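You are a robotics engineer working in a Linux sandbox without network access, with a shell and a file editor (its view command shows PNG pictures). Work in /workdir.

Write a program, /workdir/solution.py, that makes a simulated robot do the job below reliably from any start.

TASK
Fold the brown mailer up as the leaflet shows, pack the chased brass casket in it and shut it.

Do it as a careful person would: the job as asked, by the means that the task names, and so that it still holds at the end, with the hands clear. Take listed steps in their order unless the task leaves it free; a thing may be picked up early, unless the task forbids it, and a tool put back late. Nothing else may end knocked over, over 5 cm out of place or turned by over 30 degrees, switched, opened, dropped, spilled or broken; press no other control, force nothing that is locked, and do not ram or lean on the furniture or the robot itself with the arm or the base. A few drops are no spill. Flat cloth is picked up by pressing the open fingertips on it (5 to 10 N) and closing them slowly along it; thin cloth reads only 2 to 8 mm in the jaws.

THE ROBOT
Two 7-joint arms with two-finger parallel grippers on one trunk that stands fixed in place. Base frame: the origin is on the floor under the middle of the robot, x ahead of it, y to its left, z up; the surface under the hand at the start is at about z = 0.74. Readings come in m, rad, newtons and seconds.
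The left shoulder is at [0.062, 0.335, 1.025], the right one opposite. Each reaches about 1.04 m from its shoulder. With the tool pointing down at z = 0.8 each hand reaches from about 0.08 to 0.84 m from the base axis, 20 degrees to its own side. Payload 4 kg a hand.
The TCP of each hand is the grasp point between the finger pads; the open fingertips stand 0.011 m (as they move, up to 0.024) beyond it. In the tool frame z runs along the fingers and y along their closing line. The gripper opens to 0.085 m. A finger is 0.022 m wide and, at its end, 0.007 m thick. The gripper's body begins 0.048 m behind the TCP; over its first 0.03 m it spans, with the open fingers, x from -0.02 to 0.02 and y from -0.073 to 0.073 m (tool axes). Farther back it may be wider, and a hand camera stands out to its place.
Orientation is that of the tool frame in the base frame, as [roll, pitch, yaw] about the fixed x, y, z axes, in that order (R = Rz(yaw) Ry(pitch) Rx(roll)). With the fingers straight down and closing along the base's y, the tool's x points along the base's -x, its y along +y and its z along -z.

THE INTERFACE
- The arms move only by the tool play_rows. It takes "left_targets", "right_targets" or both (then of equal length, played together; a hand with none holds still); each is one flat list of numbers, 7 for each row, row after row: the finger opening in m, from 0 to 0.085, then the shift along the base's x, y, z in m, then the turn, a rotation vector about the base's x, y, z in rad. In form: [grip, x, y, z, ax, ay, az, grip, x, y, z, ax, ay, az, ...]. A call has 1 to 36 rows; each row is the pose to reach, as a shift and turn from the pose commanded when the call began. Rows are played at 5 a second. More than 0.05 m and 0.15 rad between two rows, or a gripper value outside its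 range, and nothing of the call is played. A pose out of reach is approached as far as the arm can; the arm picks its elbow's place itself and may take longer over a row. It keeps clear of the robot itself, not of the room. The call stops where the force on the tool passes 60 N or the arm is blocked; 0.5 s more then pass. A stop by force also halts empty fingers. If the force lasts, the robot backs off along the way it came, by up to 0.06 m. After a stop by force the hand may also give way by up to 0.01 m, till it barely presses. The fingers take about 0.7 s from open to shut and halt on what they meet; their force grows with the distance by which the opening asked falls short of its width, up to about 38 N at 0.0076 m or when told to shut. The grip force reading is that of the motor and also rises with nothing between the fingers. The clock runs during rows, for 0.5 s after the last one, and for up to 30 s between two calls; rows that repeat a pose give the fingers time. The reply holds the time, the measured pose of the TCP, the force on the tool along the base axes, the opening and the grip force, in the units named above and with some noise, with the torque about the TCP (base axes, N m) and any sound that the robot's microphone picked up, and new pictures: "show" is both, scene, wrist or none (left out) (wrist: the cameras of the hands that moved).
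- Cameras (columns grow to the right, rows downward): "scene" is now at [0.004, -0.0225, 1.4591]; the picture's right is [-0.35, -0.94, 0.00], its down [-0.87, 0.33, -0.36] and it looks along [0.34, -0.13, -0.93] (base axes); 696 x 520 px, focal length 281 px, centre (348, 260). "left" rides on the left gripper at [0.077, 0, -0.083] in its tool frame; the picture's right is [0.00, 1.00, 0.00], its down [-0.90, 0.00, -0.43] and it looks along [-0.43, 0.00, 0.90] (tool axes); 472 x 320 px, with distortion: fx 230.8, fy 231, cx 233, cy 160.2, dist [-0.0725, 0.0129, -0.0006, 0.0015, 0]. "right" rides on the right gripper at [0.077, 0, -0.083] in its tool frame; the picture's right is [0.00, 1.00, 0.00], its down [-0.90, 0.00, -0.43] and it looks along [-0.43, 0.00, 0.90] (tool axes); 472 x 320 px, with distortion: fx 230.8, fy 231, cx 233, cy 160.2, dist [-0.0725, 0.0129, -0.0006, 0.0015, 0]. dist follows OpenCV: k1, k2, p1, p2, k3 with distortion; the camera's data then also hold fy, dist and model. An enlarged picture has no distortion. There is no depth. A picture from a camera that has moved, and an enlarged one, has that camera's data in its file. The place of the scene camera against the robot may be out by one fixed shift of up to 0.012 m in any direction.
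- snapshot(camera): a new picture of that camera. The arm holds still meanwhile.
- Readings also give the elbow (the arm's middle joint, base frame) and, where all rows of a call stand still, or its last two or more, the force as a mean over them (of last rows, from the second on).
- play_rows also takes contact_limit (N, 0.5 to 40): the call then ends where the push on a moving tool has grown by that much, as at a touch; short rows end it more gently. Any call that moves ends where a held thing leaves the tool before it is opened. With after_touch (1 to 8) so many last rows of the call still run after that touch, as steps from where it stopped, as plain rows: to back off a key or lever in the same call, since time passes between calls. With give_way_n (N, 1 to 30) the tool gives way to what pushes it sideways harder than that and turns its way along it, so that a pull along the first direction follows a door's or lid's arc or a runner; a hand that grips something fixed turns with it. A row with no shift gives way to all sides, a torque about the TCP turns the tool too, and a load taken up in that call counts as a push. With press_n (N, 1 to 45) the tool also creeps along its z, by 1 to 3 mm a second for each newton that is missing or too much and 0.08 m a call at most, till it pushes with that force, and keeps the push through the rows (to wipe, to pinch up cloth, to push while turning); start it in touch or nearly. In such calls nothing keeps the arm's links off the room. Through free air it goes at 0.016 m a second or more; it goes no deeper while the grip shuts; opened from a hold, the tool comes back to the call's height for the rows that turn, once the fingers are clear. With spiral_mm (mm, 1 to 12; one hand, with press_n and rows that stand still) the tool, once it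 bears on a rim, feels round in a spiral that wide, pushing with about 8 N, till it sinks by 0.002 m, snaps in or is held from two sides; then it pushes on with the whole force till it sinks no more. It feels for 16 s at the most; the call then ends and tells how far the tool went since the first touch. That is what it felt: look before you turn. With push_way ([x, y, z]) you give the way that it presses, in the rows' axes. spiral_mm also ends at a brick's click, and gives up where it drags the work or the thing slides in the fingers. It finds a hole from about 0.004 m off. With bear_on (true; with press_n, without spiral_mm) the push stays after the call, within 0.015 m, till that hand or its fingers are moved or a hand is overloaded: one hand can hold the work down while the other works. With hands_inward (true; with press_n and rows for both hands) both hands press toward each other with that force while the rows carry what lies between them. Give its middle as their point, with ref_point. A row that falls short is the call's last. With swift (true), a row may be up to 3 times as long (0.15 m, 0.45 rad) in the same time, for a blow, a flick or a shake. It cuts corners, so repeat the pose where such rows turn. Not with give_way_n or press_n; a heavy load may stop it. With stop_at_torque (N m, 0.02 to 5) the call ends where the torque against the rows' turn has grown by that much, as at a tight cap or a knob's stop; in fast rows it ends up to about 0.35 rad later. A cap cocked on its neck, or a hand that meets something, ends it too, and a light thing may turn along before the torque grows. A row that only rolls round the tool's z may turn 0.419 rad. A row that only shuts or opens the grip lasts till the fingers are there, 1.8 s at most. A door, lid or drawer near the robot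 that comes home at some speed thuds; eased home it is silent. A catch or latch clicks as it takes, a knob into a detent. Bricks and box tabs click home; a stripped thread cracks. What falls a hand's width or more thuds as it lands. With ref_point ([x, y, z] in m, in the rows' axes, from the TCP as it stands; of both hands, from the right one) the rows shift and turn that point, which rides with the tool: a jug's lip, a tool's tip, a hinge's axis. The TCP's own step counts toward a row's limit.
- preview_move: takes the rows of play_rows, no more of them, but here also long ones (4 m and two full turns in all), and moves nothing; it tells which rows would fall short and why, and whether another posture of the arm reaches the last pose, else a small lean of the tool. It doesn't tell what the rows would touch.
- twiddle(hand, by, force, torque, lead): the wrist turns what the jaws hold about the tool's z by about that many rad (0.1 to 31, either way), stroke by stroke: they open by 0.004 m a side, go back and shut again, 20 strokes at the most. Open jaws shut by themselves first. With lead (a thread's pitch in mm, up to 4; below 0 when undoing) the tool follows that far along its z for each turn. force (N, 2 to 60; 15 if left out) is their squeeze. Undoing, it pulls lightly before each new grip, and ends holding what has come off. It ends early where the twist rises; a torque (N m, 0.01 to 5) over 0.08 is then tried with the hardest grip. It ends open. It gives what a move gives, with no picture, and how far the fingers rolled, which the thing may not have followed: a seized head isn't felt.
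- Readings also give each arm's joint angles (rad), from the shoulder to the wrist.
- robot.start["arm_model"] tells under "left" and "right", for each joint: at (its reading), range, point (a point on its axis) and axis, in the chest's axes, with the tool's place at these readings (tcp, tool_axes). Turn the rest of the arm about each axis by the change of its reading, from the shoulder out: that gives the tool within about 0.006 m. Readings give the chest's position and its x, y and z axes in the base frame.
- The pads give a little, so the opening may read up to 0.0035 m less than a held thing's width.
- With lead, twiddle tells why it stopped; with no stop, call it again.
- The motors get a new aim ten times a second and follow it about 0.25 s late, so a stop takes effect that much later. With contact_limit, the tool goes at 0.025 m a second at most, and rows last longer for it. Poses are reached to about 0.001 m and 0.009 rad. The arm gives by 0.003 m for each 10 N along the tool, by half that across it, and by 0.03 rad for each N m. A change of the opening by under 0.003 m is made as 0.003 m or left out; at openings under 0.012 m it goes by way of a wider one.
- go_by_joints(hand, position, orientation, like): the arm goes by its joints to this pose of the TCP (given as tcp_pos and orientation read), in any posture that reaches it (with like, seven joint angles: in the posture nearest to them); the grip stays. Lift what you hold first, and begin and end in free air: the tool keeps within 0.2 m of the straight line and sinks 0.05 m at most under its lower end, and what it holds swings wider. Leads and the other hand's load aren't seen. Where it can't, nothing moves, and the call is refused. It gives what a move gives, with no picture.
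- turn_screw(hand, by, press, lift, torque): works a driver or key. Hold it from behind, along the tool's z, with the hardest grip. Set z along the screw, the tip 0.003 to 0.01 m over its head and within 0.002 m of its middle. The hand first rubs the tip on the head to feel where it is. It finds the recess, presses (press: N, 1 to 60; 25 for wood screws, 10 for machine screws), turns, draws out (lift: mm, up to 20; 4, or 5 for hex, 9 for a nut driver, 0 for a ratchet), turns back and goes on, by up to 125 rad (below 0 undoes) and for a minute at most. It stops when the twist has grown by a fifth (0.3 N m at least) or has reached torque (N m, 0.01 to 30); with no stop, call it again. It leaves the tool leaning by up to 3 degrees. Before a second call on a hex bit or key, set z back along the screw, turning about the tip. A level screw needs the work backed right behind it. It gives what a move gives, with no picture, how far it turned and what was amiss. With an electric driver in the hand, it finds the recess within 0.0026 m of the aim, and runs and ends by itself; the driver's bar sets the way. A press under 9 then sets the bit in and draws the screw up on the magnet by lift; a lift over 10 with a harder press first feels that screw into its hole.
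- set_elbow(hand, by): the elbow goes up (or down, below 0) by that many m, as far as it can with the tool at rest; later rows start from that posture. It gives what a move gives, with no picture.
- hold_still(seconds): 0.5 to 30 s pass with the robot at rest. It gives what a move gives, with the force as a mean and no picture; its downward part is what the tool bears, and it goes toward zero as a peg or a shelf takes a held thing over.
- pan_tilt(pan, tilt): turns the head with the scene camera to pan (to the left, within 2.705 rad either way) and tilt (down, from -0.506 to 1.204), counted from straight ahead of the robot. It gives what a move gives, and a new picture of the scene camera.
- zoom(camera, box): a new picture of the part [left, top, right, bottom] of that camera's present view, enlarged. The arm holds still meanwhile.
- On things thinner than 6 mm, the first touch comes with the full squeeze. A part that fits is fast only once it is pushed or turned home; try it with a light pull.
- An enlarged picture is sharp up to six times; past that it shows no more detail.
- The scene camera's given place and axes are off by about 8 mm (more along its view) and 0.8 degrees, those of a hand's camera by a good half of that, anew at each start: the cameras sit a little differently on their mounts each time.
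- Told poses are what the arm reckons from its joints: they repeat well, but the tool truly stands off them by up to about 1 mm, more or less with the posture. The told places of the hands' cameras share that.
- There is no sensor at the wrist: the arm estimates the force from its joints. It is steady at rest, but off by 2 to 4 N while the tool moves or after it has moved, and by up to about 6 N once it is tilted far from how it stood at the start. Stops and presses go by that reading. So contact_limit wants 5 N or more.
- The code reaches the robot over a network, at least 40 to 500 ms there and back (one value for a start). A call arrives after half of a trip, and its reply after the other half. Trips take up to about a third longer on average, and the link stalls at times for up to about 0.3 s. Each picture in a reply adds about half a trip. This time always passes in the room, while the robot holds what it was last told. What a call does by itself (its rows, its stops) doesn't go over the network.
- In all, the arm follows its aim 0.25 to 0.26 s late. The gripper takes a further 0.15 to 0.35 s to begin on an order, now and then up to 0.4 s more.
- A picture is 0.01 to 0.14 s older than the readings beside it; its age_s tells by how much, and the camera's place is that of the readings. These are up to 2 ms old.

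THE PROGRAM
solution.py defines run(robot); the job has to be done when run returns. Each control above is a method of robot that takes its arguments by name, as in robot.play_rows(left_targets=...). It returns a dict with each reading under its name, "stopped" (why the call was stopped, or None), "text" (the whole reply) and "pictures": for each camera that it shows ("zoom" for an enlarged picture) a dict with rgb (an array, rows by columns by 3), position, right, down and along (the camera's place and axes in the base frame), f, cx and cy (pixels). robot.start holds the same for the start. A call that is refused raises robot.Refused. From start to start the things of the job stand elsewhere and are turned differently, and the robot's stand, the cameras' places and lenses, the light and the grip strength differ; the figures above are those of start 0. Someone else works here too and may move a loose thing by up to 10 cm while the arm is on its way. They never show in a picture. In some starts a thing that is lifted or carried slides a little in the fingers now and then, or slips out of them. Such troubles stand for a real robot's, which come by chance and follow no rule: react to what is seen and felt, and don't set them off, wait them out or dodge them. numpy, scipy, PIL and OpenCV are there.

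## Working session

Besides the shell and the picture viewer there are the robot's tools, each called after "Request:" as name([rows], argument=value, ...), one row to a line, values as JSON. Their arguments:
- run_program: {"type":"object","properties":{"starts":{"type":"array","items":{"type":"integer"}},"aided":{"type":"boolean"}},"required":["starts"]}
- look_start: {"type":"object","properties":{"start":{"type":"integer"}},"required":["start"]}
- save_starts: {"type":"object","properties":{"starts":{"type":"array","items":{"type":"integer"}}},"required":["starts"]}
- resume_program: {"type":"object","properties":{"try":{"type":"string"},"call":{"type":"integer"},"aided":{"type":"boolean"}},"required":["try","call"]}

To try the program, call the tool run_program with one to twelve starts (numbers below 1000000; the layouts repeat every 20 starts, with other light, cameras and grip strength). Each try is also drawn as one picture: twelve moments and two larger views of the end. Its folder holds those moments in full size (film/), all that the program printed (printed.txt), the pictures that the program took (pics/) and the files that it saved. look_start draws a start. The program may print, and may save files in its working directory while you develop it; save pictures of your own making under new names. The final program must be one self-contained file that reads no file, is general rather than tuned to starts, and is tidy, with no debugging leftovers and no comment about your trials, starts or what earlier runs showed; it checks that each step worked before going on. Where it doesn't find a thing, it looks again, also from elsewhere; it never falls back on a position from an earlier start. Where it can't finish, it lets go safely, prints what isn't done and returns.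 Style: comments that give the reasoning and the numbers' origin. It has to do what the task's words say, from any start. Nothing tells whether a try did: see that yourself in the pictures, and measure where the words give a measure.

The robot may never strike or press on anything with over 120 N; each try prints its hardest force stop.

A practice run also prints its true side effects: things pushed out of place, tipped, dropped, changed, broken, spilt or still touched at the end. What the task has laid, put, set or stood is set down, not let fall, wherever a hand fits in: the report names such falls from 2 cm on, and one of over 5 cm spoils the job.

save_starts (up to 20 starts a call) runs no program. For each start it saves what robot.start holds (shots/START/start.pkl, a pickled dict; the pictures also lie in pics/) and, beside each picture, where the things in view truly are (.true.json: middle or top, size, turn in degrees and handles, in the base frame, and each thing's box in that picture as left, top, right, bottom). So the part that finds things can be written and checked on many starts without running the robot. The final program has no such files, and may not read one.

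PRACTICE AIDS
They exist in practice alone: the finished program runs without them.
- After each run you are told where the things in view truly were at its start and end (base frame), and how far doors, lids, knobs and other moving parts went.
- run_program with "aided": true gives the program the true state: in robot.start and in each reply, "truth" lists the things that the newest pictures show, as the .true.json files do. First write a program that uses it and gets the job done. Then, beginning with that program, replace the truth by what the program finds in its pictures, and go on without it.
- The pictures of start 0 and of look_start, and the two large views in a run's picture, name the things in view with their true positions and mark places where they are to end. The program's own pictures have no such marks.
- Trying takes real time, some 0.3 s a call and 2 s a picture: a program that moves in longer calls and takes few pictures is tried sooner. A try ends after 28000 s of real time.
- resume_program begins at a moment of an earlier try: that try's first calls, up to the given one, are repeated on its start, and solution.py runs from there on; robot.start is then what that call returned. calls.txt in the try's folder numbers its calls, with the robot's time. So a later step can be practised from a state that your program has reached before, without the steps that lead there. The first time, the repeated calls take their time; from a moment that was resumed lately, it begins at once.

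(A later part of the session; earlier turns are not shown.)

```bash
cd /workdir && wc -l src/a_base.py src/b_vision.py src/c_job.py src/z_dev.py && cat src/a_base.py
```

```text
  226 src/a_base.py
  406 src/b_vision.py
  817 src/c_job.py
   85 src/z_dev.py
 1534 total
"""Fold a roll-end mailer (FEFCO 0427) as its leaflet shows, pack the casket and shut the lid.

Lengths are in mm and angles in degrees, except in the calls to the robot. The mailer's own frame has
u to its right, v toward its lid and w up from the table, with the origin under the middle of its base.
A side is +1 (right) or -1 (left), an end +1 (back) or -1 (front).
"""
import re
from collections import namedtuple
from contextlib import suppress
from functools import partial

import cv2
import numpy as np
from scipy.spatial.transform import Rotation

TABLE = 740.0                    # height of the table top
CARD = 2.8                       # thickness of the board; its creases lie half way up
CASKET = np.array([92.0, 52.0, 31.0])
HAND = {1: "right", -1: "left"}
END = {1: "back", -1: "front"}
EX, EY, EZ = np.eye(3)


class Setback(Exception):
    """A step did not go as planned."""


# ---------------------------------------------------------------- geometry

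def sin(a):
    return np.sin(np.radians(a))


def cos(a):
    return np.cos(np.radians(a))


def polar(a):
    return np.array([cos(a), sin(a)])


def unit(v):
    return np.asarray(v, float) / np.linalg.norm(v)


def wrap(a, period=360.0):
    return (a + period / 2) % period - period / 2


def turn(axis, a=1.0):
    """Rotation by a degrees about an axis; the axis' length scales the angle."""
    return Rotation.from_rotvec(np.asarray(axis, float) * np.radians(a)).as_matrix()


def rotvec(R):
    return Rotation.from_matrix(R).as_rotvec()


def aim(z, x):
    """Tool axes with the fingers along z and the camera on the side of x."""
    z = unit(z)
    x = unit(x - z * np.dot(x, z))
    return np.column_stack([x, np.cross(z, x), z])


def down(roll=0.0, front=0.0, right=0.0):
    """Fingers down, closing along u, camera toward the robot; then rolled anticlockwise and leant,
    wrist first, toward the mailer's front and right."""
    return turn(EX, front) @ turn(EY, right) @ turn(EZ, roll) @ aim(-EZ, -EY)


def blend(keys, n):
    """The first key and n even steps from each key to the next."""
    keys = np.array(keys, float)
    return [keys[0]] + [a + (b - a) * t for a, b in zip(keys, keys[1:]) for t in np.arange(1, n + 1) / n]


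def reach_of(opening):
    """How far the fingertips stand beyond the TCP: they swing forward as they shut."""
    return np.interp(opening, [20, 35, 50, 70, 85], [24.4, 23.2, 21.3, 16.8, 11.3])


class Pose(namedtuple("Pose", "tcp R opening")):
    @property
    def tip(self):
        return self.tcp + self.R[:, 2] * reach_of(self.opening)

    def moved(self, shift):
        return self._replace(tcp=self.tcp + shift)

    def opened(self, opening):
        return self._replace(opening=opening)


class Frame:
    """A place on the table: x, y and the turn of its u axis in the robot's base frame."""

    def __init__(self, x, y, yaw):
        self.place = np.array([x, y, yaw], float)
        self.origin = np.array([x, y, TABLE])
        self.R = turn(EZ, yaw)

    def world(self, points):
        return self.origin + np.asarray(points, float) @ self.R.T

    def local(self, points):
        return (points - self.origin) @ self.R

    def tip(self, point, R, opening=0.0):
        """The pose that puts the middle between the fingertips at a point of this frame."""
        R = self.R @ R
        return Pose(self.world(point) - R[:, 2] * reach_of(opening), R, opening)


# ---------------------------------------------------------------- the arms

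class Arms:
    """Plays absolute poses; the robot wants them relative to the pose last commanded."""

    def __init__(self, robot):
        self.robot = robot
        self.reply = robot.start
        self.sent = {h: self.measured(h) for h in HAND.values()}
        self.clicks = 0

    def call(self, name, **arguments):
        try:
            reply = getattr(self.robot, name)(**arguments)
        except self.robot.Refused as why:
            raise Setback(f"{name} was refused: {why}") from why
        if "left_tcp_pos" in reply:
            self.reply = reply
        for heard in re.findall(r"heard:(.*)", reply["text"]):
            self.clicks += heard.count("click")
        return reply

    def measured(self, hand):
        R = Rotation.from_euler("xyz", self.reply[hand + "_orientation"]).as_matrix()
        return Pose(np.array(self.reply[hand + "_tcp_pos"]) * 1000, R, self.opening(hand))

    def opening(self, hand):
        return float(np.clip(self.reply[hand + "_opening"] * 1000, 0, 85))

    def resync(self, hand):
        self.sent[hand] = self.measured(hand).opened(self.sent[hand].opening)

    def wait(self, seconds):
        return self.call("hold_still", seconds=seconds)

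    def rows(self, hand, poses, step):
        """Straight lines through the poses, within the robot's 0.15 rad a row."""
        rows, a = [], self.sent[hand]
        for b in poses:
            swing = rotvec(b.R @ a.R.T)
            n = max(1, int(np.ceil(max(np.linalg.norm(b.tcp - a.tcp) / step, np.linalg.norm(swing) / 0.14))))
            rows += [Pose(a.tcp + (b.tcp - a.tcp) * t, turn(swing, np.degrees(t)) @ a.R,
                          a.opening + (b.opening - a.opening) * t) for t in np.arange(1, n + 1) / n]
            a = b
        return rows

    def go(self, paths, step=40.0, slips=3, **options):
        """Takes each hand through its poses, step mm a row. True if a touch ended the move."""
        rows = {h: self.rows(h, poses, step) for h, poses in paths.items()}
        total = max(len(r) for r in rows.values())
        rows = {h: r + r[-1:] * (total - len(r)) for h, r in rows.items()}
        done = 0
        while done < total:
            batch = {h: r[done:done + 36] for h, r in rows.items()}
            targets = {h + "_targets": [float(x) for p in r for x in (
                np.clip(p.opening, 0, 85) / 1000, *(p.tcp - self.sent[h].tcp) / 1000,
                *rotvec(p.R @ self.sent[h].R.T))] for h, r in batch.items()}
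            reply = self.call("play_rows", **targets, **options)
            for h, r in batch.items():
                self.sent[h] = r[-1]
            why = reply["stopped"] or ("a pose is out of reach" if "out of reach" in reply["text"] else None)
            if why:
                for h in rows:
                    self.resync(h)
                if "contact_limit" in options and "as was asked" in why:
                    return True
                row = re.search(r"row (\d+)", why)
                if not slips or "left the tool" not in why or not row:
                    raise Setback(why)
                # Springy card that slips off a finger reads as a lost load: go on from there.
                rest = {h: r[min(done + int(row[1]), total) - 1:] for h, r in rows.items()}
                return self.go(rest, step, slips - 1, **options)
            if "press_n" in options:
                # The commanded pose has crept down, to 0.3 mm a newton under the measured one.
                for h in rows:
                    sunk = self.measured(h).tcp[2] - self.sent[h].tcp[2] - 0.3 * options["press_n"]
                    self.sent[h] = self.sent[h].moved(EZ * sunk)
            done += 36
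        return False

    def move(self, hand, poses, step=40.0, **options):
        return self.go({hand: poses}, step, **options)

    def repose(self, hand, pose, joints):
        """To a pose in the posture nearest to these joint angles."""
        self.call("go_by_joints", hand=hand, position=(pose.tcp / 1000).tolist(), like=joints,
                  orientation=Rotation.from_matrix(pose.R).as_euler("xyz").tolist())
        self.resync(hand)

    def grip(self, hand, opening, rows=4, **options):
        """Opens or shuts on the spot; what the fingers then read."""
        self.move(hand, [self.sent[hand].opened(opening)] * rows, **options)
        return self.opening(hand)

    def press(self, hand, newtons, rows=4, **options):
        self.move(hand, [self.sent[hand]] * rows, press_n=newtons, push_way=[0, 0, -1], **options)

    def lift(self, *hands, by=30.0):
        """Straight up off a press, which leaves the commanded pose unknown until the hand is free."""
        self.go({h: [self.sent[h].moved(EZ * by)] for h in hands}, 10)
        for h in hands:
            self.resync(h)

    def insist(self, hand, pose):
        """The arm gives under a sideways load: command past the pose until the tip is there."""
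        for _ in range(3):
            lag = pose.tip - self.measured(hand).opened(pose.opening).tip
            if np.linalg.norm(lag) < 1.2:
                break
            past = self.sent[hand].tcp - pose.tcp + 1.25 * lag
            self.move(hand, [pose.moved(past * min(1, 22 / np.linalg.norm(past)))], 4)
```

```bash
cd /workdir && cat src/b_vision.py
```

```text
# ---------------------------------------------------------------- the mailer's shape

Panel = namedtuple("Panel", "parent hinge out outline")


def blank_panels():
    """The flat blank as measured in pictures: each panel's parent, a point of its crease, the way
    from that crease into it, and its outline."""
    def both(half):
        return half + [(-u, v) for u, v in half[::-1]]

    notch = [(10.5 * sin(a), -111 + 10.5 * cos(a)) for a in (0, 30, 60, 90)]
    corner = [(56.5 + 22 * cos(a), 243.5 + 22 * sin(a)) for a in (0, 22, 45, 68, 90)]
    panels = {
        "base": Panel(None, (0, 0), (0, 1), both([(93, -54), (93, 54)])),
        "front wall": Panel("base", (0, -54), (0, -1), both(notch + [(90.5, -111), (90.5, -54)])),
        "back wall": Panel("base", (0, 54), (0, 1), both([(90.5, 54), (90.5, 111)])),
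        "lid": Panel("back wall", (0, 111), (0, 1), both([(82, 111), (82, 215.5)])),
        "tuck": Panel("lid", (0, 215.5), (0, 1), both([(78.5, 215.5)] + corner)),
    }
    inner = [(157, 52.5), (213.4, 49), (213.4, 40), (216.5, 38), (216.5, 19), (213.4, 17)]
    wing = [(82, 113), (90, 114.5), (100, 119.5), (110, 130), (120, 142), (130, 158), (130, 193), (82, 209.5)]
    for s, side in HAND.items():
        def add(name, parent, u, outline):
            panels[f"{side} {name}"] = Panel(parent, (s * u, 0), (s, 0), [(s * a, b) for a, b in outline])

        for e, end in END.items():
            add(f"{end} ear", f"{end} wall", 90,
                [(u, e * v) for u, v in ((90, 57), (137, 57), (140.5, 61), (140.5, 93), (116, 107.5), (90, 108))])
        add("outer wall", "base", 93, [(93, 56), (150, 56), (150, -56), (93, -56)])
        add("wall top", f"{side} outer wall", 150, [(150, 52.5), (157, 52.5), (157, -52.5), (150, -52.5)])
        add("inner wall", f"{side} wall top", 157, inner + [(u, -v) for u, v in inner[::-1]])
        add("wing", "lid", 82, wing)
    return panels


class Shape:
    """The jointed blank. Its state is x, y, yaw and then the fold of each panel against its parent."""

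    def __init__(self):
        self.panels = blank_panels()
        self.names = list(self.panels)
        self.parent = [self.names.index(p.parent) if p.parent else -1 for p in self.panels.values()]
        self.hinge = np.array([(*p.hinge, CARD / 2) for p in self.panels.values()])
        self.axis = np.array([np.cross((*p.out, 0), EZ) for p in self.panels.values()])
        self.map = np.full((600, 600), 255, np.uint8)       # which panel lies where, 1 mm a cell
        for k, p in enumerate(self.panels.values()):
            cv2.fillPoly(self.map, [np.int32((np.array(p.outline) + 300) * 16)], k, shift=4)
        samples = []
        for k, p in enumerate(self.panels.values()):
            ring = np.array(p.outline, float)
            for a, b in zip(ring, np.roll(ring, -1, 0)):
                n = int(np.linalg.norm(b - a) / 5 + 0.3)
                for t in (np.arange(n) + 0.5) / max(n, 1):
                    point, along = a + (b - a) * t, unit(b - a)
                    out = np.array([along[1], -along[0]])
                    out *= -1 if self.panel_at(point + 2.5 * out) == k else 1
                    beyond = self.panel_at(point + 2.5 * out)
                    if beyond == 255 or self.parent[beyond] != k:   # a crease counts with its child only
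                        samples.append((k, beyond == self.parent[k], *point, CARD / 2, *along, 0, *out, 0))
        samples = np.array(samples)
        self.owner, self.crease = samples[:, 0].astype(int), samples[:, 1] > 0
        self.points, self.along, self.out = np.split(samples[:, 2:], 3, 1)

    def index(self, name):
        return 2 + self.names.index(name)

    def panel_at(self, points):
        cell = np.clip(np.rint(points[..., :2] + 300), 0, 599).astype(int)
        return self.map[cell[..., 1], cell[..., 0]]

    def placed(self, state):
        """Rotation and shift that take each panel from the flat blank to where it is."""
        folds = Rotation.from_rotvec(self.axis * np.radians(state[2:, None])).as_matrix()
        frame = Frame(*state[:3])
        R, t = [frame.R], [frame.origin]
        for fold, parent, hinge in list(zip(folds, self.parent, self.hinge))[1:]:
            R.append(R[parent] @ fold)
            t.append(t[parent] + R[parent] @ (hinge - fold @ hinge))
        return np.array(R), np.array(t)

    def world(self, placed, owner, points):
        return np.einsum("nij,nj->ni", placed[0][owner], points) + placed[1][owner]

    def edges(self, state, view):
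        """The edge samples that a view shows: their numbers, places on the flat blank, places in
        the room and directions."""
        R, t = placed = self.placed(state)
        eye = np.einsum("kji,kj->ki", R, view.eye - t)      # the camera as each panel sees it
        to_eye = eye[self.owner] - self.points
        # Where the cut face turns away, the edge seen is that of the nearer skin.
        skin = self.crease | (np.sum(to_eye * self.out, 1) < 0)
        flat = self.points + np.outer(skin * np.sign(to_eye[:, 2]) * CARD / 2, EZ)
        points = self.world(placed, self.owner, flat)
        shown = view.shows(points) & ~(self.crease & (abs(state[2 + self.owner]) < 30))
        for k in range(len(R)):
            local = (points - t[k]) @ R[k]
            ray = eye[k] - local
            part = (CARD / 2 - local[:, 2]) / np.where(abs(ray[:, 2]) > 1e-6, ray[:, 2], 1e-6)
            between = (part * np.linalg.norm(ray, axis=1) > 4) & (part < 1) & (self.owner != k)
            shown &= ~(between & (self.panel_at(local + part[:, None] * ray) == k))
        chosen = np.flatnonzero(shown)
        along = np.einsum("nij,nj->ni", R[self.owner[chosen]], self.along[chosen])
        return chosen, flat[chosen], points[chosen], along


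# ---------------------------------------------------------------- pictures

def sample(image, pixels):
    """An image's values at any array of pixel positions."""
    flat = np.float32(pixels).reshape(-1, 2)
    padded = np.resize(flat, (len(flat) // 4096 + 1, 4096, 2))
    values = cv2.remap(image, padded, None, cv2.INTER_LINEAR)
    return values.reshape(-1, *image.shape[2:])[:len(flat)].reshape(*pixels.shape[:-1], *image.shape[2:])


def camera_place(picture):
    return np.array(picture["position"]) * 1000, np.array([picture[k] for k in ("right", "down", "along")]).T


def arm_spheres(arms, camera):
    """Centres and radii of balls that cover what of the robot can stand in a camera's way."""
    balls = []
    for hand in HAND.values():
        tcp, R, opening = pose = arms.measured(hand)
        rods = [(pose.tip + R @ (0, s * (opening / 2 + 4), -8), tcp + R @ (0, s * 52, -55), 17) for s in HAND]
        if hand != camera:
            wrist, elbow = tcp + R @ (0, 0, -315), np.array(arms.reply[hand + "_elbow"]) * 1000
            rods += [(tcp + R @ (0, -50, -70), tcp + R @ (0, 50, -70), 28), (tcp + R @ (0, 0, -95), wrist, 55),
                     (tcp + R @ (75, 0, -95), tcp + R @ (45, 0, -160), 42), (wrist, elbow, 60)]
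        for a, b, r in rods:
            balls += [(*p, r) for p in np.linspace(a, b, int(np.linalg.norm(b - a) / r * 1.5) + 2)]
    return np.array(balls)


class View:
    """An enlarged (so undistorted) picture, with the correction of its camera's told place."""

    def __init__(self, camera, picture, balls):
        self.camera, self.balls = camera, balls
        self.log = np.log(np.float32(picture["rgb"]) + 8)   # contrast then does not depend on the light
        self.f, self.centre = picture["f"], np.array([picture["cx"], picture["cy"]]) - 0.5
        self.told = camera_place(picture)
        self.tensors = {}
        self.correct(np.zeros(6))

    def correct(self, error):
        eye, axes = self.told
        self.eye, self.axes = eye + axes @ error[:3], axes @ turn(error[3:])

    def project(self, points):
        d = (points - self.eye) @ self.axes
        return self.centre + self.f * d[..., :2] / np.maximum(d[..., 2:], 1)

    def shows(self, points):
        pixels = self.project(points)
        shown = np.all((pixels > 4) & (pixels < np.array(self.log.shape[1::-1]) - 5), -1)
        ray = points - self.eye
        far = np.linalg.norm(ray, axis=-1)
        for ball in self.balls:
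            centre = ball[:3] - self.eye
            depth = ray @ centre / far
            shown &= (centre @ centre - depth ** 2 > ball[3] ** 2) | (depth > far + ball[3]) | (depth < 0)
        return shown

    def across(self, points, along):
        """Pixels of edge samples, the unit normals of their edges, and pixels per mm there."""
        pixels = self.project(points)
        step = self.project(points + along) - pixels
        normals = step[..., ::-1] * (1, -1) / (np.linalg.norm(step, axis=-1, keepdims=True) + 1e-9)
        return pixels, normals, self.f / np.linalg.norm(points - self.eye, axis=-1)

    def contrast(self, pixels, normals, blur):
        """From 0 to 1, how plain an edge with these normals is, in the picture blurred by so many pixels."""
        blur = max(0.5, 2 ** (round(2 * np.log2(blur)) / 2))
        if blur not in self.tensors:
            dy, dx = np.gradient(cv2.GaussianBlur(self.log, (0, 0), blur), axis=(0, 1))
            tensor = np.dstack([(dx * dx - dy * dy).mean(2), (2 * dx * dy).mean(2)]) * 2 * np.pi * (blur ** 2 + 1)
            self.tensors[blur] = cv2.GaussianBlur(np.float32(tensor), (0, 0), blur)
        tensor, (nx, ny) = sample(self.tensors[blur], pixels), np.moveaxis(normals, -1, 0)
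        square = np.maximum(tensor[..., 0] * (nx * nx - ny * ny) + tensor[..., 1] * 2 * nx * ny, 0)
        return square / (square + 0.15 ** 2)                # wood grain stays under a step of 15 %

    def plan(self, xs, ys, height=0.0):
        """The level plane so high over the table as seen from above (rows x, columns y), and what of it shows."""
        grid = np.dstack([*np.meshgrid(xs, ys, indexing="ij"), np.full((len(xs), len(ys)), TABLE + height)])
        return sample(self.log, self.project(grid)), self.shows(grid)


class Eyes:
    """The three cameras, each with the correction of its told place."""

    def __init__(self, arms):
        self.arms = arms
        self.wide = dict(arms.robot.start["pictures"])
        self.errors = {camera: np.zeros(6) for camera in ("scene", *HAND.values())}

    def turn_head(self, pan, tilt):
        self.wide["scene"] = self.arms.call("pan_tilt", pan=pan, tilt=tilt)["pictures"]["scene"]

    def view(self, camera, points):
        """An enlarged view of these points; None if they lie outside that camera's picture."""
        wide = self.wide[camera]
        eye, axes = camera_place(wide)
        if camera != "scene":
            tcp, R, _ = self.arms.measured(camera)
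            eye, axes = tcp + R @ (77, 0, -83), R @ turn(EY, -25.5) @ turn(EZ, 90)
        d = (points - eye) @ axes
        pixels = (wide["cx"], wide["cy"]) + wide["f"] * d[:, :2] / np.maximum(d[:, 2:], 1)
        box = np.clip([pixels.min(0), pixels.max(0)], 0, wide["rgb"].shape[1::-1])
        if min(box[1] - box[0]) < 30:
            return None
        picture = self.arms.call("zoom", camera=camera, box=[int(x) for x in box.flat])["pictures"]["zoom"]
        view = View(camera, picture, arm_spheres(self.arms, camera))
        view.correct(self.errors[camera])
        return view


# ---------------------------------------------------------------- the table and what else is on it

def find_casket(view, around, span, floor=0.0):
    """The casket's frame, u along its length, or None. Its lid is a brass rim round a purple oval."""
    def best(x, y, span, cell, yaws):
        steps = np.arange(-span - 56, span + 57, cell)
        red, green, blue = np.moveaxis(view.plan(x + steps, y + steps, floor + CASKET[2])[0], 2, 0)
        yellow = np.clip(1.5 * green - blue - 0.5 * red, -0.3, 0.8)
        near = np.arange(-54, 54.1, cell)
        grid, found = np.dstack(np.meshgrid(near, near, indexing="ij")), []
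        for yaw in yaws:
            u, v = abs(grid @ polar(yaw)), abs(grid @ polar(yaw + 90))
            oval = np.hypot(u / 39, v / 19.5) < 1
            rim = (u < CASKET[0] / 2) & (v < CASKET[1] / 2) & ~oval
            match = cv2.matchTemplate(np.float32(yellow), np.float32(rim / rim.sum() - oval / oval.sum()), cv2.TM_CCORR)
            _, score, _, (column, row) = cv2.minMaxLoc(match)
            found.append((score, x + steps[row] + 54, y + steps[column] + 54, yaw))
        return max(found)

    _, x, y, yaw = best(*around[:2], span, 3, range(0, 180, 10))
    score, *place = best(x, y, 6, 0.5, yaw + np.arange(-8, 8.1))
    return Frame(*place) if score > 0.33 else None          # the lid gives about 0.6, wood and card under 0.2


class Table:
    """The table's front edge and the room left by the leaflet, from a view of the whole top."""
    XS, YS = np.arange(100.0, 900, 2), np.arange(-560.0, 400, 2)

    def __init__(self, view, blank, outline):
        log, shown = view.plan(self.XS, self.YS)
        card = sample(view.log, view.project(blank.world([(u, v, 0) for u in (-50, 0, 50) for v in range(0, 200, 10)])))
        red, _, blue = np.moveaxis(cv2.blur(log, (3, 3)) - np.median(card, 0), 2, 0)
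        # The edge is the last long step in brightness before the blank; one nearer is the foot of the top's front face.
        rise = np.roll(red, -2, 0) - np.roll(red, 2, 0)
        columns, last = np.flatnonzero(abs(self.YS + 50) < 300), np.searchsorted(self.XS, outline[:, 0].min())
        lines = [(abs(np.median(rise[row + np.rint(slope * self.YS[columns] / 2).astype(int), columns])), row, slope)
                 for row in range(last - 40, last + 3) for slope in np.arange(-0.04, 0.041, 0.01)]
        behind = max(row for step, row, _ in lines if step >= 0.6 * max(lines)[0])
        _, row, self.slope = max(line for line in lines if line[1] > behind - 4)
        self.edge = self.XS[row]
        # Against the card, wood is about 0.1 warmer (log red over blue) and paper 0.3 colder.
        warm = red - blue
        paper = shown & (blue > -0.35) & (warm < -0.11) & (self.XS > self.edge + 250)[:, None]
        _, blobs, sizes, _ = cv2.connectedComponentsWithStats(np.uint8(paper))
        paper = np.uint8(paper & (sizes[blobs, cv2.CC_STAT_AREA] > 800))      # not the casket's inlay
        paper[-1] = 1
        # The leaflet leans back, so all that lies behind its foot is taken.
        self.room = 2 * cv2.distanceTransform(1 - np.maximum.accumulate(paper), cv2.DIST_L2, 5)

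    def inside(self, points):
        """How far points lie behind the front edge."""
        return points[..., 0] - self.edge - self.slope * points[..., 1]

    def clearance(self, points):
        """The least distance of any of the points from the leaflet."""
        cells = np.clip((points[:, :2] - (self.XS[0], self.YS[0])) / 2, 0, np.array(self.room.shape) - 1)
        return self.room[tuple(cells.astype(int).T)].min()


# ---------------------------------------------------------------- fitting the shape to pictures

def plainness(shape, state, views):
    """The contrast at every edge sample that the views should show. Its mean is over 0.8 for the flat
    blank and about 0.65 once card stands before card; misplaced, it is about 0.3."""
    values = [np.zeros(1)]
    for view in views:
        chosen, _, points, along = shape.edges(state, view)
        if len(chosen):
            pixels, normals, scale = view.across(points, along)
            values.append(view.contrast(pixels, normals, 1.2 * np.median(scale)))
    return np.concatenate(values)


def merit(shape, state, views):
    """Edges that are there count for a state, those that are missing against it."""
    return np.sum(plainness(shape, state, views) - 0.3)


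def search_place(shape, state, view, span, swing, step=15):
    """Tries the shape, folded as it is, at places within span mm and swing degrees; the best fit."""
    _, _, points, along = shape.edges(state, view)
    if len(points) < 10:
        return state
    every = len(points) // 130 + 1
    frame = Frame(*state[:3])
    points, along = frame.local(points[::every]), along[::every] @ frame.R
    steps = np.arange(-span, span + 1, step)
    shifts = np.stack(np.meshgrid(steps, steps, [0]), -1).reshape(-1, 1, 3)
    blur = 0.45 * step * view.f / np.linalg.norm(frame.origin - view.eye)
    found = []
    for yaw in state[2] + np.arange(-swing, swing + 0.1, step / 3):
        frame = Frame(*state[:2], yaw)
        pixels, normals, _ = view.across(frame.world(points) + shifts, along @ frame.R.T)
        score = view.contrast(pixels, normals, blur).sum(1)
        found += [(score[k], *(frame.place + shifts[k, 0])) for k in np.argsort(-score)[:6]]
    # On so coarse a grid the leaflet's ruling can score as well: refine several and then compare.
    places = []
    for _, *place in sorted(found, reverse=True):
        if len(places) < 6 and all(max(abs(np.subtract(place, p)) / (step, step, step / 3)) > 2.5 for p in places):
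            places.append(place)
    slack = np.r_[20, 20, 5, np.zeros(len(state) - 3)]
    fits = [refine(shape, np.r_[place, state[3:]], [view], slack, reaches=(step, 8, 5, 3, 2)) for place in places]
    return max(fits, key=lambda state: merit(shape, state, [view]))


def nearest_edges(shape, state, view, reach):
    """Pairs the shape's edge samples with the plainest nearby edges across them."""
    chosen, flat, points, along = shape.edges(state, view)
    if len(chosen) < 10:
        return None
    pixels, normals, scale = view.across(points, along)
    steps = np.linspace(-2, 2, 41)
    lines = pixels[:, None] + (reach * scale[:, None] * steps)[..., None] * normals[:, None]
    profile = view.contrast(lines, normals[:, None], max(0.6, reach / 5) * np.median(scale))
    peaks = (profile[:, 1:-1] > profile[:, :-2]) & (profile[:, 1:-1] >= profile[:, 2:])
    rank = peaks * profile[:, 1:-1] * np.exp(-steps[1:-1] ** 2 / 2)
    rows, best = np.arange(len(chosen)), rank.argmax(1) + 1
    weight = profile[rows, best] * (rank.max(1) > 0.05)
    return shape.owner[chosen], flat, lines[rows, best], normals / scale[:, None], weight


def refine(shape, state, views, slack, errors=None, reaches=(6, 4, 2.5, 1.5, 1.2), pairs=None):
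    """Robust least squares of the state, which is trusted to within slack. With errors (for each
    camera a shift and a turn in its own axes) these are fitted too, and changed in place.
    Pairs, if given, are those of the first round."""
    cameras = list(errors or ())
    prior = np.r_[state, np.zeros(6 * len(cameras))]
    slack = np.r_[slack, np.tile([10, 10, 10, 1, 1, 1], len(cameras))]
    x, free = np.concatenate([state] + [errors[c] for c in cameras]), np.flatnonzero(slack)

    def unpack(x):
        for camera, error in zip(cameras, x[len(state):].reshape(-1, 6)):
            errors[camera] = error
            for view in views:
                if view.camera == camera:
                    view.correct(error)
        return x[:len(state)]

    def gaps(x, pairs):
        placed = shape.placed(unpack(x))
        return np.concatenate([np.sum((view.project(shape.world(placed, owner, flat)) - found) * normals, 1)
                               for view, (owner, flat, found, normals, _) in pairs])

    for reach in reaches:
        pairs = pairs or [(view, nearest_edges(shape, unpack(x), view, reach)) for view in views]
        pairs = [pair for pair in pairs if pair[1]]
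        if not pairs:
            break
        gap, weight = gaps(x, pairs), np.concatenate([pair[1][4] for pair in pairs])
        J = np.column_stack([(gaps(x + 0.05 * e, pairs) - gap) / 0.05 for e in np.eye(len(x))[free]])
        change, hold = np.zeros(len(free)), 4 / slack[free] ** 2    # one sample is good to about 2 mm
        for _ in range(6):
            Jw = J.T * weight / (1 + ((gap + J @ change) / (0.5 * reach)) ** 2)
            change = np.linalg.solve(Jw @ J + np.diag(hold), hold * (prior - x)[free] - Jw @ gap)
        x[free] += change
        pairs = None
    return unpack(x)


def calibrate(shape, state, views, errors):
    """The blank's place and the cameras' errors. Before that the views may disagree by 40 mm, too much
    to tell which edge is which, so each finds the blank by itself first."""
    pairs = [(view, nearest_edges(shape, search_place(shape, state, view, 60, 7, 10), view, 5)) for view in views]
    slack = np.r_[30, 30, 5, np.zeros(len(state) - 3)]
    return refine(shape, state, views, slack, errors, (30, 8, 6, 4, 2.5, 1.5, 1.2, 1.2), pairs)



def fit(shape, guesses, views, creases):
    """The state that best explains the views. A fit only finds edges near its guess, so each crease that
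    was worked on is also tried at all other angles: that tells a fold that failed from one that took."""
    def refined(state):
        slack = np.r_[5, 5, 3, np.where(abs(state[3:]) > 3, 5, 0.5)]
        slack[creases] = 10
        return refine(shape, state, views, slack)

    def best(states):
        return max(states, key=lambda state: merit(shape, state, views))

    state = best(refined(guess) for guess in guesses)
    for crease in creases * 2:
        other = best(np.r_[state[:crease], a, state[crease + 1:]] for a in range(-45, 135, 5))
        if abs(other[crease] - state[crease]) > 7:
            other = refined(other)
            if merit(shape, other, views) > merit(shape, state, views) + 6:     # more than clutter gives
                state = other
    return state
```

```bash
cd /workdir && sed -n 1,420p src/c_job.py
```

```text
# ---------------------------------------------------------------- how fingers meet card

SIDE = ("outer wall", "wall top", "inner wall")
LID_ROW = (57, 104.5, 50)        # back wall, lid and tuck flap, from crease to crease
SIDE_ROW = (57, 7, 56.4)         # likewise the three panels of a side
LID_HINGE = np.array([0, 54.7, 58.4])    # once the walls stand


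def chain(lengths, folds, short=0.0):
    """Where a row of hinged panels ends (r, w), less short mm, and the slope of its last panel."""
    slopes = np.cumsum(folds)
    return (0, CARD / 2) + polar(slopes) @ lengths - short * polar(slopes[-1]), slopes[-1]


def side_outcomes(s, *folds):
    """The folds given, and those in which a side is left when its roll springs open."""
    return [{f"{HAND[s]} {name}": a for name, a in zip(SIDE, angles)} for angles in (*folds, (51, 46, 58), (51, 56, 25), (15, 80, 20))]


def touching(point, normal, R, depth=18):
    """Where the shut fingertips are when their last depth mm lie on a panel through this point."""
    corners = np.array([(x, y * (7 + z / 5), -z) for x in (-11, 11) for y in (-1, 1) for z in (0, depth)])
    return point + normal * (CARD / 2 - min(corners @ R.T @ normal))


def lid_axes(rise):
    """The way along a lid that has risen so far from shut, and the normal of its inner face."""
    return np.array([0, -cos(rise), sin(rise)]), np.array([0, -sin(rise), -cos(rise)])


class Section:
    """The upright plane across a crease of the base: r runs outward from it and w up.
    The fingers close along r, and a positive lean takes the wrist outward."""

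    def __init__(self, box, crease, out, roll):
        self.box, self.crease, self.out, self.roll = box, np.r_[crease, 0], np.r_[out, 0], roll

    def tips(self, q, lean, opening=0.0):
        R = turn(np.cross(EZ, self.out), lean) @ down(self.roll)
        return self.box.tip(self.crease + q[0] * self.out + q[1] * EZ, R, opening)

    def pad(self, q, lean):
        """The outer finger of the half open hand, with the end of its pad at q."""
        return self.tips(q - 25 * polar(-lean), lean, 50)

    def under(self, edge, slope, lean, depth):
        """That pad bears the edge of a panel with this slope, depth mm up from the fingertip."""
        return self.pad(edge - depth * polar(max(slope, 90 - lean)) + CARD / 2 * polar(slope - 90), lean)


# ---------------------------------------------------------------- the job

SECOND_X = 458                   # how far ahead of the robot both arms reach all round the standing walls
FRONT = Frame(430, -110, -90)    # the middle of where the two arms work
ASIDE = {s: FRONT.tip((s * 300, 0, 235), down(-s * 30), 85) for s in HAND}
# Joint angles there with the elbow up and the last joint free to turn as far as the work needs.
POSTURE = {1: [-1.09, 0.57, -1.34, 1.77, 0.58, 1.28, 2.22], -1: [0.22, 0.28, -0.17, 1.74, 0.05, 1.13, 2.21]}

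# What a step is called, its moves, the test that it worked, the folds that it may leave (the likeliest
# first), and another step whose result it needs at each try.
Step = namedtuple("Step", "what act done outcomes needs tries", defaults=((), None, 3))


class Job:
    """Creased card keeps about 0.62 of the angle at which it is held for some seconds, less 4 degrees.
    So each flap is folded well past where it has to stay, while the other hand pins the card."""

    def __init__(self, robot):
        self.arms = Arms(robot)
        self.eyes = Eyes(self.arms)
        self.shape = Shape()
        self.state = np.zeros(len(self.shape.names) + 2)
        self.table = self.casket = None
        self.pins = {}

    @property
    def box(self):
        return Frame(*self.state[:3])

    def fold(self, name):
        return self.state[self.shape.index(name)]

    def side_folds(self, s):
        return [self.fold(f"{HAND[s]} {name}") for name in SIDE]

    def rise(self):
        return 180 - self.fold("back wall") - self.fold("lid")

    # ------------------------------------------------------------ looking

    def corners(self, state, margin):
        """Points round the mailer that a picture of it should cover."""
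        points = self.shape.world(self.shape.placed(state), self.shape.owner, self.shape.points)
        return (points[::4, None] + margin * np.array([EX, -EX, EY, -EY])).reshape(-1, 3)

    def overview(self):
        return self.eyes.view("scene", np.array([(x, y, TABLE) for x in (130, 870) for y in (-520, 420)]))

    def survey(self):
        """Finds the blank, sets the cameras right on it, and notes what lies round it."""
        arms, eyes, shape = self.arms, self.eyes, self.shape
        self.stand_aside()
        for pan in (-0.2, -0.5, 0.1) * 2:
            eyes.turn_head(pan, 1.1)
            view = self.overview()
            state = search_place(shape, np.r_[FRONT.place, self.state[3:]], view, 260, 180)
            if plainness(shape, state, [view]).mean() < 0.5:
                continue
            # Seen from two rolls of a wrist the blank must lie in one place; that fixes both it and the cameras.
            around = self.corners(state, 70)
            views = [eyes.view("scene", around)]
            for s, hand in HAND.items():
                for roll, place in ((0, (0, -30, 230)), (90, (s * 50, 20, 230))):
                    arms.move(hand, [FRONT.tip(place, down(-s * roll), 85)])
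                    views.append(eyes.view(hand, around))
                arms.move(hand, [ASIDE[s]])
            views, errors = [view for view in views if view], {camera: np.zeros(6) for camera in eyes.errors}
            state = calibrate(shape, state, views, errors)
            if len(views) == 5 and min(plainness(shape, state, [view]).mean() for view in views) > 0.68:
                self.state, eyes.errors = state, errors
                self.table = Table(self.overview(), self.box, self.box.world(shape.points))
                self.spot_casket()
                return
        raise Setback("the cameras do not agree on where the blank lies")

    def look(self, *outcomes):
        """Fits the mailer to what the three cameras show: folded as in one of the outcomes, or as before."""
        shape, guesses = self.shape, []
        for folds in (*outcomes, {}):
            guesses.append(self.state.copy())
            guesses[-1][[shape.index(name) for name in folds]] = list(folds.values())
        creases = [shape.index(name) for name in outcomes[0]] if outcomes else []
        for lost in range(3):
            if lost:        # it may have been moved: search the table, then again with the arms out of the way
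                self.park(1, -1)
                if lost > 1:
                    self.stand_aside()
                view = self.overview()
                found = [search_place(shape, guess, view, 150, 45 * lost ** 2) for guess in (guesses[0], guesses[-1])]
                self.state = max(found, key=lambda state: merit(shape, state, [view]))
                guesses = [np.r_[self.state[:3], guess[3:]] for guess in guesses]
            self.park(*(s for s in HAND if s not in self.pins))
            views = [self.eyes.view(camera, self.corners(guesses[0], 40)) for camera in self.eyes.errors]
            views = [view for view in views if view]
            place = search_place(shape, guesses[0], views[0], 32, 8, 8)[:3]
            state = fit(shape, guesses + [np.r_[place, guess[3:]] for guess in guesses], views, creases)
            if plainness(shape, state, views).mean() > 0.48:
                self.state = state
                return
        raise Setback("the mailer is not to be made out")

    def spot_casket(self):
        """Whether the head sees the casket now; while an arm hides it, its last place stays noted."""
        seen = find_casket(self.overview(), (450, 50), 380)
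        self.casket = seen or self.casket
        return seen is not None

    def seek_casket(self):
        """The left arm or the mailer may hide it from the head, so the hands' cameras search too."""
        self.park(1, -1)
        if self.spot_casket():
            return self.casket
        self.casket = None
        self.stand_aside()
        for s, hand in reversed(HAND.items()):
            for u in (300, 100):
                self.arms.move(hand, [FRONT.tip((s * u, 0, 250), down(), 85)])
                view = self.eyes.view(hand, FRONT.world([(s * u + a, v, 0) for a in (-400, 400) for v in (-150, 400)]))
                self.casket = find_casket(view, FRONT.world((s * u, 50, 0)), 250)
                self.arms.move(hand, [ASIDE[s]])
                if self.casket or self.spot_casket():
                    return self.casket
        raise Setback("the casket is not to be seen")

    # ------------------------------------------------------------ hands that wait or hold

    def park(self, *sides):
        """Straight up and out to the side, where the hand's camera has the mailer before it."""
        paths = {}
        for s in sides:
            hand, level = HAND[s], Frame(*np.clip(self.state[:2], (315, -220), (500, -60)), -90)
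            if self.pins.pop(s, None):
                self.arms.lift(hand)
            here, rest = self.arms.sent[hand], level.tip((s * 210, -20, 150), down(-s * 25, right=s * 8))
            if np.linalg.norm(rest.tip - here.tip) > 15:
                paths[hand] = [here.moved(EZ * max(0, TABLE + 110 - here.tip[2])), rest]
        if paths:
            self.arms.go(paths)

    def stand_aside(self):
        """By the joints, which also unwinds a wrist."""
        for s, hand in HAND.items():
            self.arms.repose(hand, ASIDE[s], POSTURE[s])

    def back_off(self):
        """After a setback: lets go of pinched card, and takes both hands up over the lid and away."""
        arms = self.arms
        for s, hand in sorted(HAND.items(), key=lambda item: item[0] in self.pins):
            arms.resync(hand)
            if arms.opening(hand) > arms.sent[hand].opening + 1.5:
                arms.grip(hand, arms.opening(hand) + 14, 3)
            for shift in (-35 * arms.sent[hand].R[:, 2], EZ * max(0, TABLE + 185 - arms.sent[hand].tip[2])):
                with suppress(Setback):     # as far as the arm can
                    arms.move(hand, [arms.sent[hand].moved(shift)], 15)
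            arms.resync(hand)
        self.pins.clear()
        self.stand_aside()

    def pin(self, s, u, v, R):
        """Shut fingers bear on the card and stay; it slides under about 0.45 of their force."""
        if -s in self.pins:
            self.park(-s)
        if self.pins.get(s) == (u, v):
            return
        if s in self.pins:
            self.park(s)
        hand, box = HAND[s], self.box
        self.arms.move(hand, [box.tip((u, v, w), R) for w in (110, 12)])
        self.pins[s] = (u, v)
        self.arms.move(hand, [box.tip((u, v, -3), R)], 3, contact_limit=6)
        self.arms.press(hand, 37, bear_on=True)

    def pin_base(self, s):
        self.pin(s, s * 25, -5, down(front=6, right=s * 13))

    # ------------------------------------------------------------ making room

    def casket_gap(self, points):
        if self.casket is None:
            return np.inf
        outside = np.maximum(abs(self.casket.local(points)[:, :2]) - CASKET[:2] / 2, 0)
        return np.linalg.norm(outside, axis=1).min()

    def first_place(self):
        """Square to the robot: front wall on the table, room for a hand behind the tuck flap and,
        also once it is pushed back, beside the left wall."""
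        def cost(place):
            box = Frame(*place)
            behind = self.table.clearance(box.world([(u, 266, 0) for u in range(-70, 51, 10)]))
            beside = self.casket_gap(box.world([(-217, v, 0) for v in range(-60, 180, 10)]))
            lacks = 85 - self.table.inside(box.origin), 58 - behind, 50 - beside
            return 10 * np.maximum(lacks, 0).sum() + abs(place[0] - 360) + abs(place[1] + 130)

        return np.array(min(((x, y, -90.0) for x in range(315, 440, 5) for y in range(-220, -70, 5)), key=cost))

    def next_place(self, goal):
        """One stroke toward the goal that takes the blank no nearer to the leaflet or the casket."""
        here = self.state[:3]

        def gap(place):
            outline = Frame(*place).world(self.shape.points)
            return min(self.table.clearance(outline), self.casket_gap(outline), 20)

        def cost(stroke):
            lost = gap(here) - min(gap(here + t * stroke) for t in (0.25, 0.5, 0.75, 1))
            return np.linalg.norm((goal - here - stroke) * (1, 1, 2)) + 20 * max(lost - 1, 0)

        whole = np.clip(goal - here, (-60, -60, -22), (60, 60, 22))
        parts = np.stack(np.meshgrid(*[(1, 0.5, 0)] * 3), -1).reshape(-1, 3)[:-1]
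        return here + min(whole * parts, key=cost)

    def has_room(self):
        self.spot_casket()
        return max(abs(self.first_place() - self.state[:3]) / (7, 12, 2.5)) < 1

    def slide(self):
        """Two fingertips on the outer walls draw the flat blank a stroke toward its first place."""
        arms, here, gain = self.arms, self.state[:3].copy(), 1.3    # they slip, so they go further than it has to
        stroke = gain * (self.next_place(self.first_place()) - here)

        def fingers(part, w):
            box = Frame(*(here + part * stroke))
            return {s: Frame(*box.world((s * 122, 0, 0))[:2], -90).tip((0, 0, w), down()) for s in HAND}

        n = int(max(np.linalg.norm(stroke[:2]) / 8, abs(stroke[2]) / 3)) + 1
        arms.go({HAND[s]: [fingers(0, w)[s] for w in (80, 10)] for s in HAND})
        arms.go({HAND[s]: [fingers(0, 2.5)[s]] for s in HAND}, 4)
        parts = np.r_[0, 0, 0, np.linspace(0, 1, n + 1), 1]
        arms.go({HAND[s]: [fingers(t, 2.5)[s] for t in parts] for s in HAND}, press_n=7, push_way=[0, 0, -1])
        arms.lift(*HAND.values())
        self.state[:3] = here + stroke / gain

    # ------------------------------------------------------------ front and back wall

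    def raise_edge(self, hand, cut, lengths, folds):
        """No finger gets under flat card, but a pad pressed against its edge takes it up by friction,
        and it then stays a little raised. Ends on the table outside it; gives the table's height."""
        arms, edge = self.arms, sum(lengths)
        arms.move(hand, [cut.pad((edge + 7, w), 7) for w in (100, 6)])
        arms.move(hand, [cut.pad((edge + 7, -4), 7)], 2, contact_limit=5)
        floor = arms.sent[hand].tip[2] - cut.pad((0, 0), 7).tip[2]
        arms.move(hand, [cut.pad((edge - 5.5, floor), 7)], 2, press_n=4, push_way=[0, 0, -1])
        arc = [chain(lengths, t * np.array(folds))[0] + (-6, floor - CARD / 2) for t in np.linspace(0, 1, 19)[1:] ** 1.3]
        arms.move(hand, [cut.pad(q, 7) for q in arc + arc[-1:] * 5])
        arms.move(hand, [cut.pad((edge + 7, w), 12) for w in (arc[-1][1] - 5, 10, floor + 1.7)], 12)
        return floor

    def break_front(self):
        """The front wall is too short to be raised by friction. So it is held flat and the rest of the
        blank is tipped up by the lid's long lever, which leaves that wall standing 16 degrees off the table."""
        arms, cut = self.arms, Section(self.box, (0, 54), (0, 1), -90)

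        def bearing(base, wall, lid, tuck, lean, depth, inward):
            edge, slope = chain((108, *LID_ROW), (base, wall, lid, tuck))
            return cut.under(edge - (108 + inward, 0), slope, lean, depth)

        self.pin(-1, 0, -62, down(front=25))
        floor = self.raise_edge("right", cut, LID_ROW, (11, 20, 8))
        arms.move("right", [cut.pad((sum(LID_ROW) - 7, floor + 1.5), 12)], 3)
        keys = [(0, 0, 5, 0, 12, 14, 4), (0, 12, 20, 9, 25, 14, 3), (10, 12, 20, 5, 25, 22, 0),
                (25, 12, 20, 3, 22, 27, 0), (44, 12, 20, 3, 15, 27, 0)]
        arms.move("right", [bearing(*k) for k in blend(keys, 8)[1:]], 15)
        arms.wait(3)
        keys = [(30, 8, 15, 3, 15, 25, 0), (18, 4, 10, 0, 10, 15, 0), (15, 3, 10, 0, 5, 0, -20)]
        arms.move("right", [bearing(*k) for k in keys], 20)
        arms.move("left", [self.box.tip((0, -62, 25), down(front=25))], 3)
        arms.resync("left")
        del self.pins[-1]

    def overfold(self, hand, cut, start, end):
        """Shut fingers push a wall over. Past 150 degrees its ears would meet the side panels and bend back."""
        def behind(a):
            return cut.tips((0, CARD / 2) + 48 * polar(a) + (CARD / 2 + 7 * abs(sin(a + 25))) * polar(a - 90), 25)

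        self.arms.move(hand, [behind(a) for a in np.linspace(start, end, 16)], 8)
        self.arms.insist(hand, behind(end))
        self.arms.wait(8)
        self.arms.move(hand, [behind(a) for a in np.linspace(end, 65, 8)[1:]], 12)

    def back_wall(self):
        """A finger goes under the raised tuck flap and brings up the row of panels, then pushes the wall itself.
        The lid meets the pinning hand and so comes to lean back, out of the way."""
        arms, cut = self.arms, Section(self.box, (0, 54), (0, 1), -90)

        def bearing(lid):
            folds = np.interp(lid, (13, 20, 35, 55), (0, 12, 30, 62)), lid, np.interp(lid, (13, 20, 55), (0, 9, 10))
            edge, slope = chain(LID_ROW, folds)
            return cut.under(edge - (np.interp(lid, (15, 35), (4, 0)), 0), slope, 25, np.interp(lid, (15, 35), (25, 27)))

        self.pin(-1, 0, -20, down(front=25))
        if self.fold("back wall") < 45:
            if chain(LID_ROW, [self.fold(name) for name in ("back wall", "lid", "tuck")])[0][1] < 12:
                self.raise_edge("right", cut, LID_ROW, (11, 20, 8))
            else:
                arms.move("right", [cut.pad((220, 110), 7)])
            arms.move("right", [cut.pad((220, 8), 15), cut.pad((216, 3), 25)], 25)
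            arms.move("right", [cut.pad((195, 3), 25)], 4, contact_limit=5)
            arms.move("right", [bearing(lid) for lid in [*np.linspace(13, 55, 28)] + [55] * 5], 15)
            arms.move("right", [cut.pad(190 * polar(80), 20), cut.pad(232 * polar(68), 10)], 25)
        else:
            arms.move("right", [self.box.tip((200, 200, 200), down(-90))])
        arms.move("right", [cut.tips((191, 190), 5), cut.tips((196, 45), 15)], 25)
        arms.move("right", [cut.tips((126, 35), 25), cut.tips((76, 35), 25)], 15)
        self.overfold("right", cut, 55, 143)
        arms.move("right", [cut.tips((116, 45), 25), cut.tips((146, 150), 10), self.box.tip((230, 150, 200), down(-90))])
        self.park(1)
        self.park(-1)

    def push_back(self):
        """With the lid up there is room behind: two fingers push the back wall on to where the arms reach well."""
        box, R, far = self.box, down(front=15), SECOND_X - self.state[0]
        self.arms.move("left", [box.tip((0, 0, 110), R, 80)] * 5 + [box.tip(p, R, 80) for p in ((0, 0, 40), (0, 30, 9))])
        self.arms.move("left", [box.tip((0, 42 + far, 9), R, 80)], 8)
        self.arms.move("left", [box.tip((0, 10 + far, 20), R, 80), box.tip((0, far - 10, 100), down(), 50)])
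        self.state[:2] = box.world((0, far, 0))[:2]

    def front_wall(self):
        arms, box = self.arms, self.box
        cut = Section(box, (-45, -54), (0, -1), 90)
        arms.move("left", [box.tip((-100, -110, 120), down()), cut.tips((75, 100), 10)])
        self.pin(1, -10, 18, down(right=30))
        arms.move("left", [cut.tips((72, 9), 20)], 20)
        self.overfold("left", cut, 20, 148)
        arms.move("left", [cut.tips((50, 60), 15), cut.tips((50, 120), 10), box.tip((-160, -100, 150), down())])
        self.park(-1, 1)

    # ------------------------------------------------------------ ears

    def ear(self, s, e):
        """Shut fingers swing an ear in to 144 degrees; its wall gives a little on the way."""
        arms, hand, box, name = self.arms, HAND[s], self.box, f"{HAND[s]} {END[e]} ear"
        R, first, wall = down(front=8, right=s * 16), min(self.fold(name), 30), self.fold(f"{END[e]} wall")

        def behind(a, gap=0):
            slope = np.interp(a, (first, 60, 110, 150), (wall, 0.3 * wall + 57, 76, 70))
            up, inward = np.array([0, e * cos(slope), sin(slope)]), np.array([0, -e * sin(slope), cos(slope)])
            along, normal = s * cos(a) * EX + sin(a) * inward, s * sin(a) * EX - cos(a) * inward
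            point = (s * 90, e * 54, CARD / 2) + 28 * up + np.interp(a, (0, 95, 145), (44, 27, 36)) * along
            return touching(point, normal, R) + gap * normal

        self.pin_base(-s)
        way = [(s * 172, e * 40, 80), (s * 165, *behind(first, 6)[1:]), behind(first, 5)]
        arms.move(hand, [box.tip(p, R) for p in way])
        arms.move(hand, [box.tip(behind(a), R) for a in (*np.linspace(first, 90, 14), *np.linspace(90, 144, 8))], 12)
        arms.wait(3.5)
        way = [behind(a) for a in np.linspace(144, 65, 7)[1:]] + [(s * 170, e * 20, 70)]
        arms.move(hand, [box.tip(p, R) for p in way], 15)

    def hold_wall(self, s, e, upright):
        """Pinches an ear and by it draws its wall upright; the wall's crease has a band of friction and stays."""
        hand, box = HAND[s], self.box
        wall, ear = self.fold(f"{END[e]} wall"), self.fold(f"{HAND[s]} {END[e]} ear")

        def grip(slope, a, opening, height=36):
            up, inward = np.array([0, e * cos(slope), sin(slope)]), np.array([0, -e * sin(slope), cos(slope)])
            point = (s * (90 + 30 * cos(a)), e * 54, CARD / 2) + height * up + 30 * inward
            return box.tip(point, down(front=e * (slope - 80)), opening)

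        self.arms.move(hand, [grip(wall, ear, 25, 100)])
        self.arms.move(hand, [grip(wall, ear, 25)], 20)
        self.pinch(hand)
        self.arms.move(hand, [grip(*k, 0) for k in blend([(wall, ear), (upright, 88)], 7)] + [grip(upright, 88, 0)] * 5)
        self.pins[s] = "ear"

    def pinch(self, hand):
        if not 1.5 < self.arms.grip(hand, 0) < 5.5:
            raise Setback("the fingers did not shut on one layer of card")
```

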